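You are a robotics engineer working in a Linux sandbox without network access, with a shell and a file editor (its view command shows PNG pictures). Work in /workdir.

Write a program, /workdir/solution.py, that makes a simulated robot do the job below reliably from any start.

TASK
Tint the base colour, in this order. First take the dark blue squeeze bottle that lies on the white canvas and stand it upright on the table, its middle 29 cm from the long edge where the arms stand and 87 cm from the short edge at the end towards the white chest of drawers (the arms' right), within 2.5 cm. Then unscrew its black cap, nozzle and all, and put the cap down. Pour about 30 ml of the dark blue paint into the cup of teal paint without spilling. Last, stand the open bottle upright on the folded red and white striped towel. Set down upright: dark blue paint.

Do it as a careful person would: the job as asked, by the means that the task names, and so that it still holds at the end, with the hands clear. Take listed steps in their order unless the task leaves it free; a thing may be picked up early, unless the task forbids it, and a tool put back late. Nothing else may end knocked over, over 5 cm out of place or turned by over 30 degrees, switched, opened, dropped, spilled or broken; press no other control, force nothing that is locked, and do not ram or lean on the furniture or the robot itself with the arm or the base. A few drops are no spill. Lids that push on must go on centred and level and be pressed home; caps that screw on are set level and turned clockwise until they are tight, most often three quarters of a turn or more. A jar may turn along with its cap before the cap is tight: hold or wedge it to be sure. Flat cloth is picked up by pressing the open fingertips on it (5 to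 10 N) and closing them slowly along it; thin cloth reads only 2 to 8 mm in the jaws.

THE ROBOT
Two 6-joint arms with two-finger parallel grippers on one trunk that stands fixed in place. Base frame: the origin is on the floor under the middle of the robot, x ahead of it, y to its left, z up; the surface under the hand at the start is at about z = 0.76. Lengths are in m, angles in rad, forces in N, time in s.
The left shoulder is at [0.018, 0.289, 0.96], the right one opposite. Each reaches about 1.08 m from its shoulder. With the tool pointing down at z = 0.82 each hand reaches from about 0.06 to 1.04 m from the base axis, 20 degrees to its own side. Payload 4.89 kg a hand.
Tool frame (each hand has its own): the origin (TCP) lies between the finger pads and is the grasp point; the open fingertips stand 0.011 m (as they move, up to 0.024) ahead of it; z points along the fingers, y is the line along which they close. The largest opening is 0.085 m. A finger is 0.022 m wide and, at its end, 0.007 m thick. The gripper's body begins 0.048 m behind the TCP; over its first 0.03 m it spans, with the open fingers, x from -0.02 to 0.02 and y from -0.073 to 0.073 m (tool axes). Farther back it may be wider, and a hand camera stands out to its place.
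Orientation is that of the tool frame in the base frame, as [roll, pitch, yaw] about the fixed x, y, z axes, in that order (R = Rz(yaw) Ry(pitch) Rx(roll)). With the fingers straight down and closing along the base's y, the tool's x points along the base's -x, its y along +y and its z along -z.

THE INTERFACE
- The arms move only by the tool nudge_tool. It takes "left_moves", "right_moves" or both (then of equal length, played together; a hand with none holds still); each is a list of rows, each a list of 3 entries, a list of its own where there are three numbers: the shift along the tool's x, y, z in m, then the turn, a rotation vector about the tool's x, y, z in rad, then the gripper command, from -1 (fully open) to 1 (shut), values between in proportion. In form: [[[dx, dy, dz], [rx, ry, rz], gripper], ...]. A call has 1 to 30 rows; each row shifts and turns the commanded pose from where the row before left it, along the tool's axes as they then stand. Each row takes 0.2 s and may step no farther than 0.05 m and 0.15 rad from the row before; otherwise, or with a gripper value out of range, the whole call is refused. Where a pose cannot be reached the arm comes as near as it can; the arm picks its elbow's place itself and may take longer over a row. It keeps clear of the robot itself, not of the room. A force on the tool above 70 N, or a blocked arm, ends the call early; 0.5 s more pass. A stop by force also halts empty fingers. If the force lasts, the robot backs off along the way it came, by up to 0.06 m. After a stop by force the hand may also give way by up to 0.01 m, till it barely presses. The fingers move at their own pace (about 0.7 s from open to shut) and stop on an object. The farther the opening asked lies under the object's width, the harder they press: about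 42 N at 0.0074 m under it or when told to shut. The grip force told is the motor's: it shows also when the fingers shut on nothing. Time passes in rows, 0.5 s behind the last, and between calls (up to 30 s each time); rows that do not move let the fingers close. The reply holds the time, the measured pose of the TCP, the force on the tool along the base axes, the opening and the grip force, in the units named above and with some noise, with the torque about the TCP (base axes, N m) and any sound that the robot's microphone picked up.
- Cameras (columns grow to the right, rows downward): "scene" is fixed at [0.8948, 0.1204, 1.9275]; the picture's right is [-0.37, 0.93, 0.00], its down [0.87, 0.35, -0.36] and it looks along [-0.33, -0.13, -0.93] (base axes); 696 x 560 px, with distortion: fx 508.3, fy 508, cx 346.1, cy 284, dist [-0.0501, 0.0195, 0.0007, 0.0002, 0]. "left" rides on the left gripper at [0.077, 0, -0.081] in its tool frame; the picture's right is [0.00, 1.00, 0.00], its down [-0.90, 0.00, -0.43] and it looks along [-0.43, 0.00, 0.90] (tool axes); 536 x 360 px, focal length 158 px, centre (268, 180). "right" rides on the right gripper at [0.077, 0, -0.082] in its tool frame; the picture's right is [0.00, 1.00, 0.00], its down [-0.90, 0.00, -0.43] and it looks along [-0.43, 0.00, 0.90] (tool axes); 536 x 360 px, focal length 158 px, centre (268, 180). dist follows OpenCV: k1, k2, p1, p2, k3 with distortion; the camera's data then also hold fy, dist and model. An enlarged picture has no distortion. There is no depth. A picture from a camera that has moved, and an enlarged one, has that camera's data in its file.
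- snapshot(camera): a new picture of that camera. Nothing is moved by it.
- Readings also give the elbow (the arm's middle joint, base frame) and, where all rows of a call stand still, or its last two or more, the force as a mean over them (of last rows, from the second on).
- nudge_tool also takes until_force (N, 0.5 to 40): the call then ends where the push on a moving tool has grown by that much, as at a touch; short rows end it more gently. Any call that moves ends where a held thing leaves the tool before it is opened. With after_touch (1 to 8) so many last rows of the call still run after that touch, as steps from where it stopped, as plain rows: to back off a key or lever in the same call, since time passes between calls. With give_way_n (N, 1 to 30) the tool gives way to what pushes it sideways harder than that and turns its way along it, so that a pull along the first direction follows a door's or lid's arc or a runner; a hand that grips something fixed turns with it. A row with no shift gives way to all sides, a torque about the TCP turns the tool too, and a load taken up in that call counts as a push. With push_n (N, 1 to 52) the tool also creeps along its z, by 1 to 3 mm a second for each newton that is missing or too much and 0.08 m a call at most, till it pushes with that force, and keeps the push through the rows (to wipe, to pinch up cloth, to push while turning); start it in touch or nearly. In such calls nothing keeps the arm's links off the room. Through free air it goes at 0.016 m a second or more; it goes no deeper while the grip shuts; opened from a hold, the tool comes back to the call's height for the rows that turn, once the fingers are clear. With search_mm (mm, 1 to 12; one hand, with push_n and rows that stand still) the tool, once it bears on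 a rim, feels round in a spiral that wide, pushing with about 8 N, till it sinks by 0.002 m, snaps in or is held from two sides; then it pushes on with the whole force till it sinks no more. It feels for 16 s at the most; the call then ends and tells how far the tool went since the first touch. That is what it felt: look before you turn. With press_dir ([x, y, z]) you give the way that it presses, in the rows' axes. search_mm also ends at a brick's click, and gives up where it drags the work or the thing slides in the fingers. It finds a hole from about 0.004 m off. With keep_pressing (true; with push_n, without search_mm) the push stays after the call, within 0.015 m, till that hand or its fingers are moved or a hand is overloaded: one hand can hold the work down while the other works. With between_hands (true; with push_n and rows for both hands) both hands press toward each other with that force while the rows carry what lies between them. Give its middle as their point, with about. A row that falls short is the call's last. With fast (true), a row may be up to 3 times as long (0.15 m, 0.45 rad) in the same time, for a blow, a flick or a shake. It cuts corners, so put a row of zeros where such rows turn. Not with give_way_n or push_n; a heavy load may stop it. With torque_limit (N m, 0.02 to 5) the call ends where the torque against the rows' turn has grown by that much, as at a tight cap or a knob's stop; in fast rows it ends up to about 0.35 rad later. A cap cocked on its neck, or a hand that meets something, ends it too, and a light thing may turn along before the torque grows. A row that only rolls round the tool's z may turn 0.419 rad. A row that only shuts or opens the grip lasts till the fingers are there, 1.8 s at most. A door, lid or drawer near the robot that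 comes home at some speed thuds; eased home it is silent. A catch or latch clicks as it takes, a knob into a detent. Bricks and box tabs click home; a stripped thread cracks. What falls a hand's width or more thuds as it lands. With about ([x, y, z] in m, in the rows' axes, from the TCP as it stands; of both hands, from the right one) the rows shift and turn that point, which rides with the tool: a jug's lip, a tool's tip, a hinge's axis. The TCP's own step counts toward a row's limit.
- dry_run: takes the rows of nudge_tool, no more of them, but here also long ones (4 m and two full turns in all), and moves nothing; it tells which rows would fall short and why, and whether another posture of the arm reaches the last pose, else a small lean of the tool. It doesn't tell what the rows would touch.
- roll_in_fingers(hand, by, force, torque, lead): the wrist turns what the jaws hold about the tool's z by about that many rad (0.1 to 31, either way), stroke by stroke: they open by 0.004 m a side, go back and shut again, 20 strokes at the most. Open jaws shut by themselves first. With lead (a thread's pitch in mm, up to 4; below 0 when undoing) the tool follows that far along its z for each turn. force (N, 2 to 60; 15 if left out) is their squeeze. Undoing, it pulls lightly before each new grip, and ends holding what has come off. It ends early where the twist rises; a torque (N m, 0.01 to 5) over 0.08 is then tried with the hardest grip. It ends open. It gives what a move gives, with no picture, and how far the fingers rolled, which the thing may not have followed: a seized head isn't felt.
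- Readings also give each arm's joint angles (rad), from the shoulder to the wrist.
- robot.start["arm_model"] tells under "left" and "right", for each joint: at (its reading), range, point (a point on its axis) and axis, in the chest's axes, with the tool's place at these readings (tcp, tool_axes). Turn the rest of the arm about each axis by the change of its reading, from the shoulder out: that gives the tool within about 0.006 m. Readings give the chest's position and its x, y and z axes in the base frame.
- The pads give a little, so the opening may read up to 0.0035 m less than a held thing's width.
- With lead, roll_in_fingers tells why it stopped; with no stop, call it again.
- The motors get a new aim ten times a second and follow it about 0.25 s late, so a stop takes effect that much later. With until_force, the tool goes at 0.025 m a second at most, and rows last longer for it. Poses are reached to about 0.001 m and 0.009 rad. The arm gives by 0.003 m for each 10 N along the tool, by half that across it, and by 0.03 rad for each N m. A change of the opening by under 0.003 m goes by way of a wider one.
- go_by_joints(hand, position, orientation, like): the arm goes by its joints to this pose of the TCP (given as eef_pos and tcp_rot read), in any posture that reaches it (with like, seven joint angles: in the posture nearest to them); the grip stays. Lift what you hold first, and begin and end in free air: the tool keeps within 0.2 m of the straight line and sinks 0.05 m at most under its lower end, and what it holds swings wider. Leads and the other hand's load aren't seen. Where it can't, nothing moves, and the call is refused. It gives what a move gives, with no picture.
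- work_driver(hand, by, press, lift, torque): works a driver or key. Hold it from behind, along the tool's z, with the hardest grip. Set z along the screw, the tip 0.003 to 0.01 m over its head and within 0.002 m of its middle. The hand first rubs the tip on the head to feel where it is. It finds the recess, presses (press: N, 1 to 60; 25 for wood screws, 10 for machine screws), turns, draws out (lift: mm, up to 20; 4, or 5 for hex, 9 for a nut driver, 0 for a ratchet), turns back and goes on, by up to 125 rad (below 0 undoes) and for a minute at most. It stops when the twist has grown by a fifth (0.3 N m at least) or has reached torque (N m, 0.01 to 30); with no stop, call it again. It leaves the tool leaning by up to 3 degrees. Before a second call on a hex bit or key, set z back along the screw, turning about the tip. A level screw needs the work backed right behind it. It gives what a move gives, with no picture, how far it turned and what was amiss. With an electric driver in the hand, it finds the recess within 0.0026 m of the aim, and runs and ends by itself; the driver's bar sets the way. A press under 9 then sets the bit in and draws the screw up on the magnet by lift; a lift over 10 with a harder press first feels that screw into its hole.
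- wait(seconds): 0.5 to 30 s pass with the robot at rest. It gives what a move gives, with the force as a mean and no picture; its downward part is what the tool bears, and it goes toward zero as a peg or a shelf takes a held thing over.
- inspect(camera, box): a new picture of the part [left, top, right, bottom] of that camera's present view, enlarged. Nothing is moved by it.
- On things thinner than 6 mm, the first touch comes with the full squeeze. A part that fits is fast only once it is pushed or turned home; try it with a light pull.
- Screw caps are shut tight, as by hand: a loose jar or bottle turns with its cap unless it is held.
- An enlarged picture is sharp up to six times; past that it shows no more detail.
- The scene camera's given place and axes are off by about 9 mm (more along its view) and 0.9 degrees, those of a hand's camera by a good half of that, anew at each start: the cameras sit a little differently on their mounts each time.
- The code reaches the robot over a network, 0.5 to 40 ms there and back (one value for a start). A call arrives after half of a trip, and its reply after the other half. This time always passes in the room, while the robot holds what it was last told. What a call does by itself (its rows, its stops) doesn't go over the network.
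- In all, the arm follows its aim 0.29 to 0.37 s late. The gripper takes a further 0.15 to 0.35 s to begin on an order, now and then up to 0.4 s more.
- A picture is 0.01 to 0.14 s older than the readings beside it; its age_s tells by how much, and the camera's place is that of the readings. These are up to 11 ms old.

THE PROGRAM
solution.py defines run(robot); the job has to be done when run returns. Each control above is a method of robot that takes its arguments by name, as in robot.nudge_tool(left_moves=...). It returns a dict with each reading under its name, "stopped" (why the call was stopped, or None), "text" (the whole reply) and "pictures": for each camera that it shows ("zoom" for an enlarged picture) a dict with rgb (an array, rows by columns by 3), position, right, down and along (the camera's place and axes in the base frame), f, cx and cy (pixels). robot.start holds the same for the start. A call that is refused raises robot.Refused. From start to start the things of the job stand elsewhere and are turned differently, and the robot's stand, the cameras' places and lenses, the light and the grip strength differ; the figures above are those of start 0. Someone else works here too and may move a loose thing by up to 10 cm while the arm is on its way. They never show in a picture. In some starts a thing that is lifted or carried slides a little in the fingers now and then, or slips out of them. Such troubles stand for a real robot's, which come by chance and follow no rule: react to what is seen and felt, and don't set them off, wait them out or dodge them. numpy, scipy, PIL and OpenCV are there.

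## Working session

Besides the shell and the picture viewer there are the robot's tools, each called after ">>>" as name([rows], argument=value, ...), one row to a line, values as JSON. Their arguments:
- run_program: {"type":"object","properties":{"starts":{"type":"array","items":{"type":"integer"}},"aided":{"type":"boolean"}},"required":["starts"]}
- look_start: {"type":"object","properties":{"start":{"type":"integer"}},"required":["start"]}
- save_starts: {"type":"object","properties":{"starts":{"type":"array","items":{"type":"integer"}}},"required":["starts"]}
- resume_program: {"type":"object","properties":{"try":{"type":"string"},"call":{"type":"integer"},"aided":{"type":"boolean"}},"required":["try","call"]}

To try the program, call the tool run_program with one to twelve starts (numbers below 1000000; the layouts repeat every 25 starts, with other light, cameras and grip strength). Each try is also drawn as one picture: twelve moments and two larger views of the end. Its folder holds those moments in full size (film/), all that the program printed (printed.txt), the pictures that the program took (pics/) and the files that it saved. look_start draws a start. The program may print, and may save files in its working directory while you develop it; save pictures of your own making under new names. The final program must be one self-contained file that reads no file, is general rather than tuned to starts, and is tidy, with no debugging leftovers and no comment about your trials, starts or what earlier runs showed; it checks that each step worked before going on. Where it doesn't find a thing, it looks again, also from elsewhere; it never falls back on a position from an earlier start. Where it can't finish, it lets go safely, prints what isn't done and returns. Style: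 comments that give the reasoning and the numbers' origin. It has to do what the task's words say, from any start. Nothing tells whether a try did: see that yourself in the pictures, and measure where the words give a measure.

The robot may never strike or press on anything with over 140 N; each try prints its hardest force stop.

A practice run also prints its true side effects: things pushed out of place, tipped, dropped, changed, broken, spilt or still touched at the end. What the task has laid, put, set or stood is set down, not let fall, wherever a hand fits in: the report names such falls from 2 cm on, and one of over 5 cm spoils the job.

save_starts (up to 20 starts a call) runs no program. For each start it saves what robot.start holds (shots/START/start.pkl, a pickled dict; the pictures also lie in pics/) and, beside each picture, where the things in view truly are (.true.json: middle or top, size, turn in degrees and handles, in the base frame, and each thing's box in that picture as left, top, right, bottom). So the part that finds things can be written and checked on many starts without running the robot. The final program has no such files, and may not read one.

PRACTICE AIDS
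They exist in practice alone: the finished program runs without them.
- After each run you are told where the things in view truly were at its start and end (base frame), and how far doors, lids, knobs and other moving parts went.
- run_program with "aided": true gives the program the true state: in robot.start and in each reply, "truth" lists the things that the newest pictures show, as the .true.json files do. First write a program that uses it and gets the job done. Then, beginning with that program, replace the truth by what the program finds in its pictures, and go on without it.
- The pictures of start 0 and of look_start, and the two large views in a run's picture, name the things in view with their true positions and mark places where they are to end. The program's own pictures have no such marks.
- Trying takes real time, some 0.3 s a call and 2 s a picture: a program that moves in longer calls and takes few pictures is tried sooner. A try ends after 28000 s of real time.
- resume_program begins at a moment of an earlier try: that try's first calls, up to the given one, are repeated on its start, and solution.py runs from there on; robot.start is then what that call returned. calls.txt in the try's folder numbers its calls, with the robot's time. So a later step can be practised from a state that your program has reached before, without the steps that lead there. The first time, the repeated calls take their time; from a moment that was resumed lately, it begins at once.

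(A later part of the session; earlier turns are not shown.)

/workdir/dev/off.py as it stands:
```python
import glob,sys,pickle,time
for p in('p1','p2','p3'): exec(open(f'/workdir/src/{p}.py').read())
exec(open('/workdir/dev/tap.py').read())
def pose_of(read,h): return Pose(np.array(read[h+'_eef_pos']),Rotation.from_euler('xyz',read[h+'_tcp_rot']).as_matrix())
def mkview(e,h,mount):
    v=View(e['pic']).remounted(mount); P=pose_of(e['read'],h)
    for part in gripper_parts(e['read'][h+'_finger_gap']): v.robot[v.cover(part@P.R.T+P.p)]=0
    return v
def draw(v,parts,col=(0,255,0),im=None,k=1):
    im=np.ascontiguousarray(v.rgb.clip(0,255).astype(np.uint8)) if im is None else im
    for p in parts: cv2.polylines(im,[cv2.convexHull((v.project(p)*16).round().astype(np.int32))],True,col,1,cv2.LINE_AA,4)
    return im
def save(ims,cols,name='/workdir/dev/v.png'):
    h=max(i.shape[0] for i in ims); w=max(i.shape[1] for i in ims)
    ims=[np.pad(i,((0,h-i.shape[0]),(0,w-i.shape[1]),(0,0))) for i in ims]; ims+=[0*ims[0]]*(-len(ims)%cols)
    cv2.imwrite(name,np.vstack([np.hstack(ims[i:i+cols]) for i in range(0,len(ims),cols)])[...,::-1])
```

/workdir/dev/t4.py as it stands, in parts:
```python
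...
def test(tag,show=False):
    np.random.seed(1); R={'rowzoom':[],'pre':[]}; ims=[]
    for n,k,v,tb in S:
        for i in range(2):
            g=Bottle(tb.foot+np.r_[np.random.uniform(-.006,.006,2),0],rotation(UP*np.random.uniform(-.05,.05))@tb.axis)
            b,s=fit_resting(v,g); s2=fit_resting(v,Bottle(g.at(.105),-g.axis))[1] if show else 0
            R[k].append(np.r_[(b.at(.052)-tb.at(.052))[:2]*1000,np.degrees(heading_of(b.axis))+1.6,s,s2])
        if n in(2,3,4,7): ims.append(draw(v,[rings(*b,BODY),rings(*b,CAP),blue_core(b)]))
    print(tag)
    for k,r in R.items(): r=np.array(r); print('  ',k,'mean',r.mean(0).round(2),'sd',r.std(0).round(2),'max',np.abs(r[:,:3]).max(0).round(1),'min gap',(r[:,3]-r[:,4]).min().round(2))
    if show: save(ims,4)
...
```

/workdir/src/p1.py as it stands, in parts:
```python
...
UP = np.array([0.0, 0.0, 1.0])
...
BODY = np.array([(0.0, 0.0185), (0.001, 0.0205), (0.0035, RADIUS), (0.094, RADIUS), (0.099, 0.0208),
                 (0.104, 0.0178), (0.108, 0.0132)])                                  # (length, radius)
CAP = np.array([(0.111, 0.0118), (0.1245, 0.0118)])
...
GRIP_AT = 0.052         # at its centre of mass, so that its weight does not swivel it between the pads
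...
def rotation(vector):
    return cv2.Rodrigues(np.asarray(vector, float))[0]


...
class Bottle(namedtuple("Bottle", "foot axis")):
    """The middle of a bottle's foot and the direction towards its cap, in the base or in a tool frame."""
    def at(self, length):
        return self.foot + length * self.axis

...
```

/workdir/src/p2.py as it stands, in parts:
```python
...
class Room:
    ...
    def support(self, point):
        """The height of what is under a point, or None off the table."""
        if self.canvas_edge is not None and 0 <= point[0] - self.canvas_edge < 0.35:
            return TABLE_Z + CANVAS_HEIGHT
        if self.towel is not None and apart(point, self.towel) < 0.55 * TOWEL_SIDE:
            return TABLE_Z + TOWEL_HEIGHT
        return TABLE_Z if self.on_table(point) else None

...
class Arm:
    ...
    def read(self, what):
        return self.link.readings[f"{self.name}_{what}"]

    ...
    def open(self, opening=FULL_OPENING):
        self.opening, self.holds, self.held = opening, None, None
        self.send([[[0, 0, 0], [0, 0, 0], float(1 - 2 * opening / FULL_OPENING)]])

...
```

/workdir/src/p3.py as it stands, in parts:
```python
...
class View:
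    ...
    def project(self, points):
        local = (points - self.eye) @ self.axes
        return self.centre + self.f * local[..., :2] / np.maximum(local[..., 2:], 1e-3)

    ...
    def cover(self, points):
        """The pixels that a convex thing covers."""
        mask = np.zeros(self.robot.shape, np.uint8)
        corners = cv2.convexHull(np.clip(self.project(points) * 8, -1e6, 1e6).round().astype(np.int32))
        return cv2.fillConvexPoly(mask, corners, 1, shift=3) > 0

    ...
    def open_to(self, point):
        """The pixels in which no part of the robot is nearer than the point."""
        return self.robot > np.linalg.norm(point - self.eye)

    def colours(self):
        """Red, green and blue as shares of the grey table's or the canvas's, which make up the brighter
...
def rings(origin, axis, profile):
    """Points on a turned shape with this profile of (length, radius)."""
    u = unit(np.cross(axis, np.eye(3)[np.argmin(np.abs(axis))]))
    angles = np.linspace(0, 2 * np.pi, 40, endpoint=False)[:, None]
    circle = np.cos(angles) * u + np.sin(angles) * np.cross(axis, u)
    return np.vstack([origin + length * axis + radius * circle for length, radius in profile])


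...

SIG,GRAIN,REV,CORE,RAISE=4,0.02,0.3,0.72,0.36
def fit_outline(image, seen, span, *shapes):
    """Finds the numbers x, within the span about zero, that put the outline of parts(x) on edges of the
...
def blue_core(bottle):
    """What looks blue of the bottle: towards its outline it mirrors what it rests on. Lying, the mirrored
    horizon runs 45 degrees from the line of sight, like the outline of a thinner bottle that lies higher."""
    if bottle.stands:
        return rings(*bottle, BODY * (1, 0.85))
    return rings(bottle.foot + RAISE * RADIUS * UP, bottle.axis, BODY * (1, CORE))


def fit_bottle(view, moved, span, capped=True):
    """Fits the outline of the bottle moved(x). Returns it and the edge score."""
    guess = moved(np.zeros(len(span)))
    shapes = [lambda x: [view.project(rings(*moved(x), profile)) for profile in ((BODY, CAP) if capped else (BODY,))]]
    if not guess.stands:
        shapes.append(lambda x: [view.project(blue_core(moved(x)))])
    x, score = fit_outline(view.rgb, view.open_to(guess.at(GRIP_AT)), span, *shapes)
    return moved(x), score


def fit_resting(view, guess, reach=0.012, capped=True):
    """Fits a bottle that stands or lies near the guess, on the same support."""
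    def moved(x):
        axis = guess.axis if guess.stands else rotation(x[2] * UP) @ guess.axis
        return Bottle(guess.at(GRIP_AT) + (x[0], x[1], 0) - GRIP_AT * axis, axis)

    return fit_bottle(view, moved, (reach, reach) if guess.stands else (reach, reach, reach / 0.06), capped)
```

View /workdir/dev/v.png

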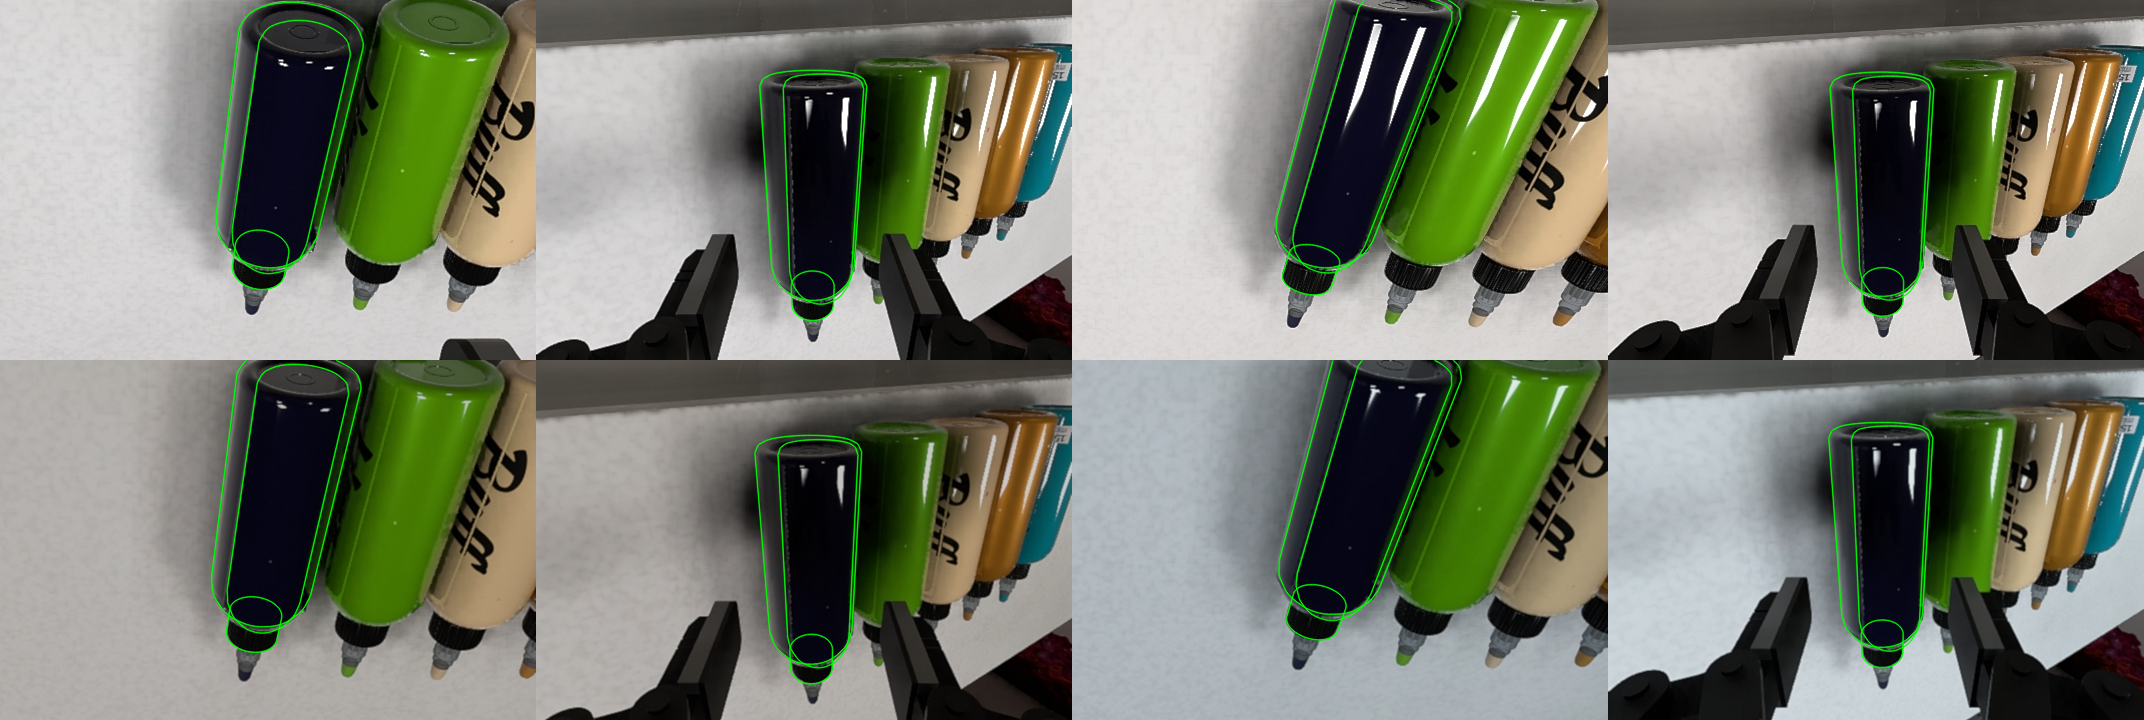

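```bash
cd /workdir && python3 - <<'E'
s=open('/workdir/src/p3.py').read()
a=s.index("def fit_bottle"); b=s.index("def fit_resting")
s=s[:a]+'''def fit_bottle(view, moved, span, capped=True):
    """Fits the bottle moved(x): its core and cap to the dark part of the picture, then its outline to the
    edges close by. Returns it, and how well it agrees with the dark part (below 0.5 it is not there)."""
    def cap(x):
        return [rings(*moved(x), CAP)] if capped else []

    def projected(parts):
        return [view.project(part) for part in parts]

    red, green, blue = view.colours()
    dark = (np.maximum(red, green) < DARK) & (blue > 0.8 * green)
    span = np.array(span)
    seen = view.open_to(moved(0 * span).at(GRIP_AT))
    rough, _ = fit_outline(np.dstack([~dark] * 3) * np.float32(100), seen, span,
                           lambda x: projected([blue_core(moved(x))] + cap(x)))
    shapes = [lambda x: projected([rings(*moved(rough + x), BODY)] + cap(rough + x))]
    if not moved(rough).stands:
        shapes.append(lambda x: projected([blue_core(moved(rough + x))]))
    x = rough + fit_outline(view.rgb, seen, span * 0.002 / span[0], *shapes)[0]
    body, core = view.cover(rings(*moved(x), BODY)), view.cover(blue_core(moved(x)))
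    regions = [core & seen] + [view.cover(part) & ~body & seen for part in cap(x)]
    shares = [dark[region].mean() for region in regions if region.sum() > 30]
    return moved(x), shares


'''+s[b:]
s=s.replace("SIG,GRAIN,REV,CORE,RAISE=4,0.02,0.3,0.72,0.36","SIG,GRAIN,REV,CORE,RAISE,DARK=4,0.04,0.3,0.69,0.36,0.18")
open('/workdir/src/p3.py','w').write(s)
s=open('/workdir/dev/t4.py').read()
s=s.replace("if show else 0","if show else [0,0]").replace("+1.6,s,s2])","+1.6,(s+[1])[:2],(s2+[1])[:2]])").replace("'min gap',(r[:,3]-r[:,4]).min().round(2)","'min',r[:,3:5].min(0).round(2),'flipmax',r[:,5:].min(1).max().round(2)")
s=s[:s.index("    for SIG")]+"    for CORE,RAISE,DARK in((.69,.36,.14),(.69,.36,.24),(.66,.36,.18),(.69,.28,.18),(.66,.3,.18)): test((CORE,RAISE,DARK))\n"
open('/workdir/dev/t4.py','w').write(s)
E
python3 dev/t4.py
```

```text
base
   rowzoom mean [-0.91  0.31 -0.01  0.88  0.67  0.88  0.89] sd [3.02 0.81 0.76 0.04 0.13 0.04 0.28] max [8.  1.5 1.4] min [0.78 0.13] flipmax 0.93
   pre mean [-1.14 -0.93  0.39  0.88  0.61  0.85  0.07] sd [2.47 0.5  0.47 0.02 0.12 0.03 0.15] max [7.  1.8 1.3] min [0.83 0.17] flipmax 0.69
(0.69, 0.36, 0.14)
   rowzoom mean [-0.7   0.3  -0.01  0.87  0.6   0.    0.  ] sd [3.32 0.82 0.76 0.05 0.15 0.   0.  ] max [8.  1.5 1.5] min [0.73 0.11] flipmax 0.0
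   pre mean [-1.86 -0.9   0.43  0.84  0.6   0.    0.  ] sd [1.22 0.49 0.43 0.02 0.05 0.   0.  ] max [3.3 1.8 1.3] min [0.79 0.47] flipmax 0.0
(0.69, 0.36, 0.24)
   rowzoom mean [-1.8   0.23  0.13  0.9   0.75  0.    0.  ] sd [1.73 1.05 0.92 0.04 0.04 0.   0.  ] max [4.9 3.1 2.5] min [0.82 0.62] flipmax 0.0
   pre mean [-2.07 -1.07  1.04  0.9   0.71  0.    0.  ] sd [0.73 1.91 2.29 0.02 0.04 0.   0.  ] max [3.2 5.1 8.3] min [0.86 0.59] flipmax 0.0
(0.66, 0.36, 0.18)
   rowzoom mean [-1.52  0.88 -0.27  0.89  0.68  0.    0.  ] sd [4.41 1.21 0.4  0.03 0.15 0.   0.  ] max [15.9  2.6  0.7] min [0.82 0.03] flipmax 0.0
   pre mean [-1.49  0.97 -0.57  0.88  0.64  0.    0.  ] sd [1.48 0.57 0.44 0.01 0.06 0.   0.  ] max [4.4 1.9 1.3] min [0.84 0.4 ] flipmax 0.0
(0.69, 0.28, 0.18)
   rowzoom mean [-2.22  0.63 -0.14  0.88  0.71  0.    0.  ] sd [3.35 0.92 0.72 0.04 0.08 0.   0.  ] max [15.7  1.8  1.2] min [0.79 0.55] flipmax 0.0
   pre mean [-1.31 -0.1   0.11  0.89  0.64  0.    0.  ] sd [1.54 0.52 0.43 0.01 0.07 0.   0.  ] max [5.  1.  0.9] min [0.84 0.32] flipmax 0.0
(0.66, 0.3, 0.18)
   rowzoom mean [-2.57  1.21 -0.33  0.89  0.7   0.    0.  ] sd [4.57 1.02 0.43 0.03 0.11 0.   0.  ] max [15.6  2.7  0.9] min [0.82 0.3 ] flipmax 0.0
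   pre mean [-1.13  1.27 -0.7   0.89  0.64  0.    0.  ] sd [1.63 0.57 0.27 0.01 0.05 0.   0.  ] max [4.9 2.2 1.2] min [0.85 0.41] flipmax 0.0
```

```bash
cd /workdir && python3 - <<'E'
s=open('/workdir/src/p3.py').read()
a=s.index("def fit_bottle")
s=s[:a]+'''def fit_bottle(view, moved, span, polish, capped=True):
    """Fits the bottle moved(x): its core and cap to the dark part of the picture, within the span, then its
    outline to the edges within polish of that. Returns it, the share of its core that is dark, and by
    how much more its cap is dark than what is round the cap."""
    def seen_as(x, body):
        return [view.project(part) for part in [body] + [rings(*moved(x), CAP)] * capped]

    red, green, blue = view.colours()
    dark = (np.maximum(red, green) < DARK) & (blue > 0.8 * green)
    seen = view.open_to(moved(np.zeros(len(span))).at(GRIP_AT))
    rough, _ = fit_outline(np.dstack([~dark] * 3) * np.float32(100), seen, span,
                           lambda x: seen_as(x, blue_core(moved(x))))
    shapes = [lambda x: seen_as(rough + x, rings(*moved(rough + x), BODY))]
    if not moved(rough).stands:
        shapes.append(lambda x: [view.project(blue_core(moved(rough + x)))])
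    bottle = moved(rough + fit_outline(view.rgb, seen, polish, *shapes)[0])

    def dark_share(region):
        return dark[region & seen].sum() / ((region & seen).sum() + 10)

    body, cap = view.cover(rings(*bottle, BODY)), view.cover(rings(*bottle, CAP))
    collar = view.cover(rings(*bottle, CAP + (0, 0.007)))
    return bottle, dark_share(view.cover(blue_core(bottle))), dark_share(cap & ~body) - dark_share(collar & ~cap & ~body)


def fit_resting(view, guess, reach=0.012, capped=True):
    """Fits a bottle that stands or lies near the guess, on the same support."""
    if guess.stands:
        return fit_bottle(view, lambda x: Bottle(guess.foot + (*x, 0), UP), (reach, reach), (0.003, 0.003), capped)

    def moved(x):
        axis = rotation(x[2] * UP) @ guess.axis
        return Bottle(guess.at(GRIP_AT + x[0]) + x[1] * np.cross(UP, guess.axis) - GRIP_AT * axis, axis)

    return fit_bottle(view, moved, (reach, reach, reach / 0.06), (0.01, 0.002, 0.03), capped)
'''
s=s.replace("4,0.04,0.3,0.69,0.36,0.18","4,0.04,0.3,0.69,0.30,0.18")
open('/workdir/src/p3.py','w').write(s)
s=open('/workdir/dev/t4.py').read()
s=s.replace("b,s=fit_resting","b,*s=fit_resting").replace("-g.axis))[1] if","-g.axis))[1:] if").replace("(s2+[1])[:2]","s2")
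s=s[:s.index("    for CORE")]+"    for CORE,RAISE,DARK in((.69,.3,.2),(.69,.3,.16)): test((CORE,RAISE,DARK))\n"
open('/workdir/dev/t4.py','w').write(s)
E
python3 dev/t4.py
```

```text
base
   rowzoom mean [-1.67  0.6  -0.07  0.88  0.7   0.88 -0.09] sd [1.6  0.9  0.74 0.04 0.04 0.04 0.18] max [4.  1.8 1.2] min [0.79 0.64] flipmax 0.0
   pre mean [-1.51 -0.11  0.06  0.88  0.64  0.87  0.03] sd [0.91 0.51 0.58 0.02 0.03 0.03 0.04] max [2.5 1.1 1.2] min [0.84 0.59] flipmax 0.1
(0.69, 0.3, 0.2)
   rowzoom mean [-1.67  0.6  -0.07  0.88  0.72  0.    0.  ] sd [1.6  0.9  0.74 0.04 0.03 0.   0.  ] max [4.  1.8 1.2] min [0.8  0.68] flipmax 0.0
   pre mean [-1.49 -0.11  0.05  0.9   0.66  0.    0.  ] sd [0.9  0.75 0.66 0.01 0.03 0.   0.  ] max [2.5 1.7 1.6] min [0.86 0.62] flipmax 0.0
(0.69, 0.3, 0.16)
   rowzoom mean [-1.68  0.52 -0.    0.87  0.68  0.    0.  ] sd [1.6  0.83 0.78 0.04 0.05 0.   0.  ] max [4.  1.5 1.2] min [0.77 0.55] flipmax 0.0
   pre mean [-1.57 -0.11  0.05  0.87  0.62  0.    0.  ] sd [0.85 0.64 0.62 0.02 0.03 0.   0.  ] max [2.5 1.7 1.6] min [0.81 0.54] flipmax 0.0
```

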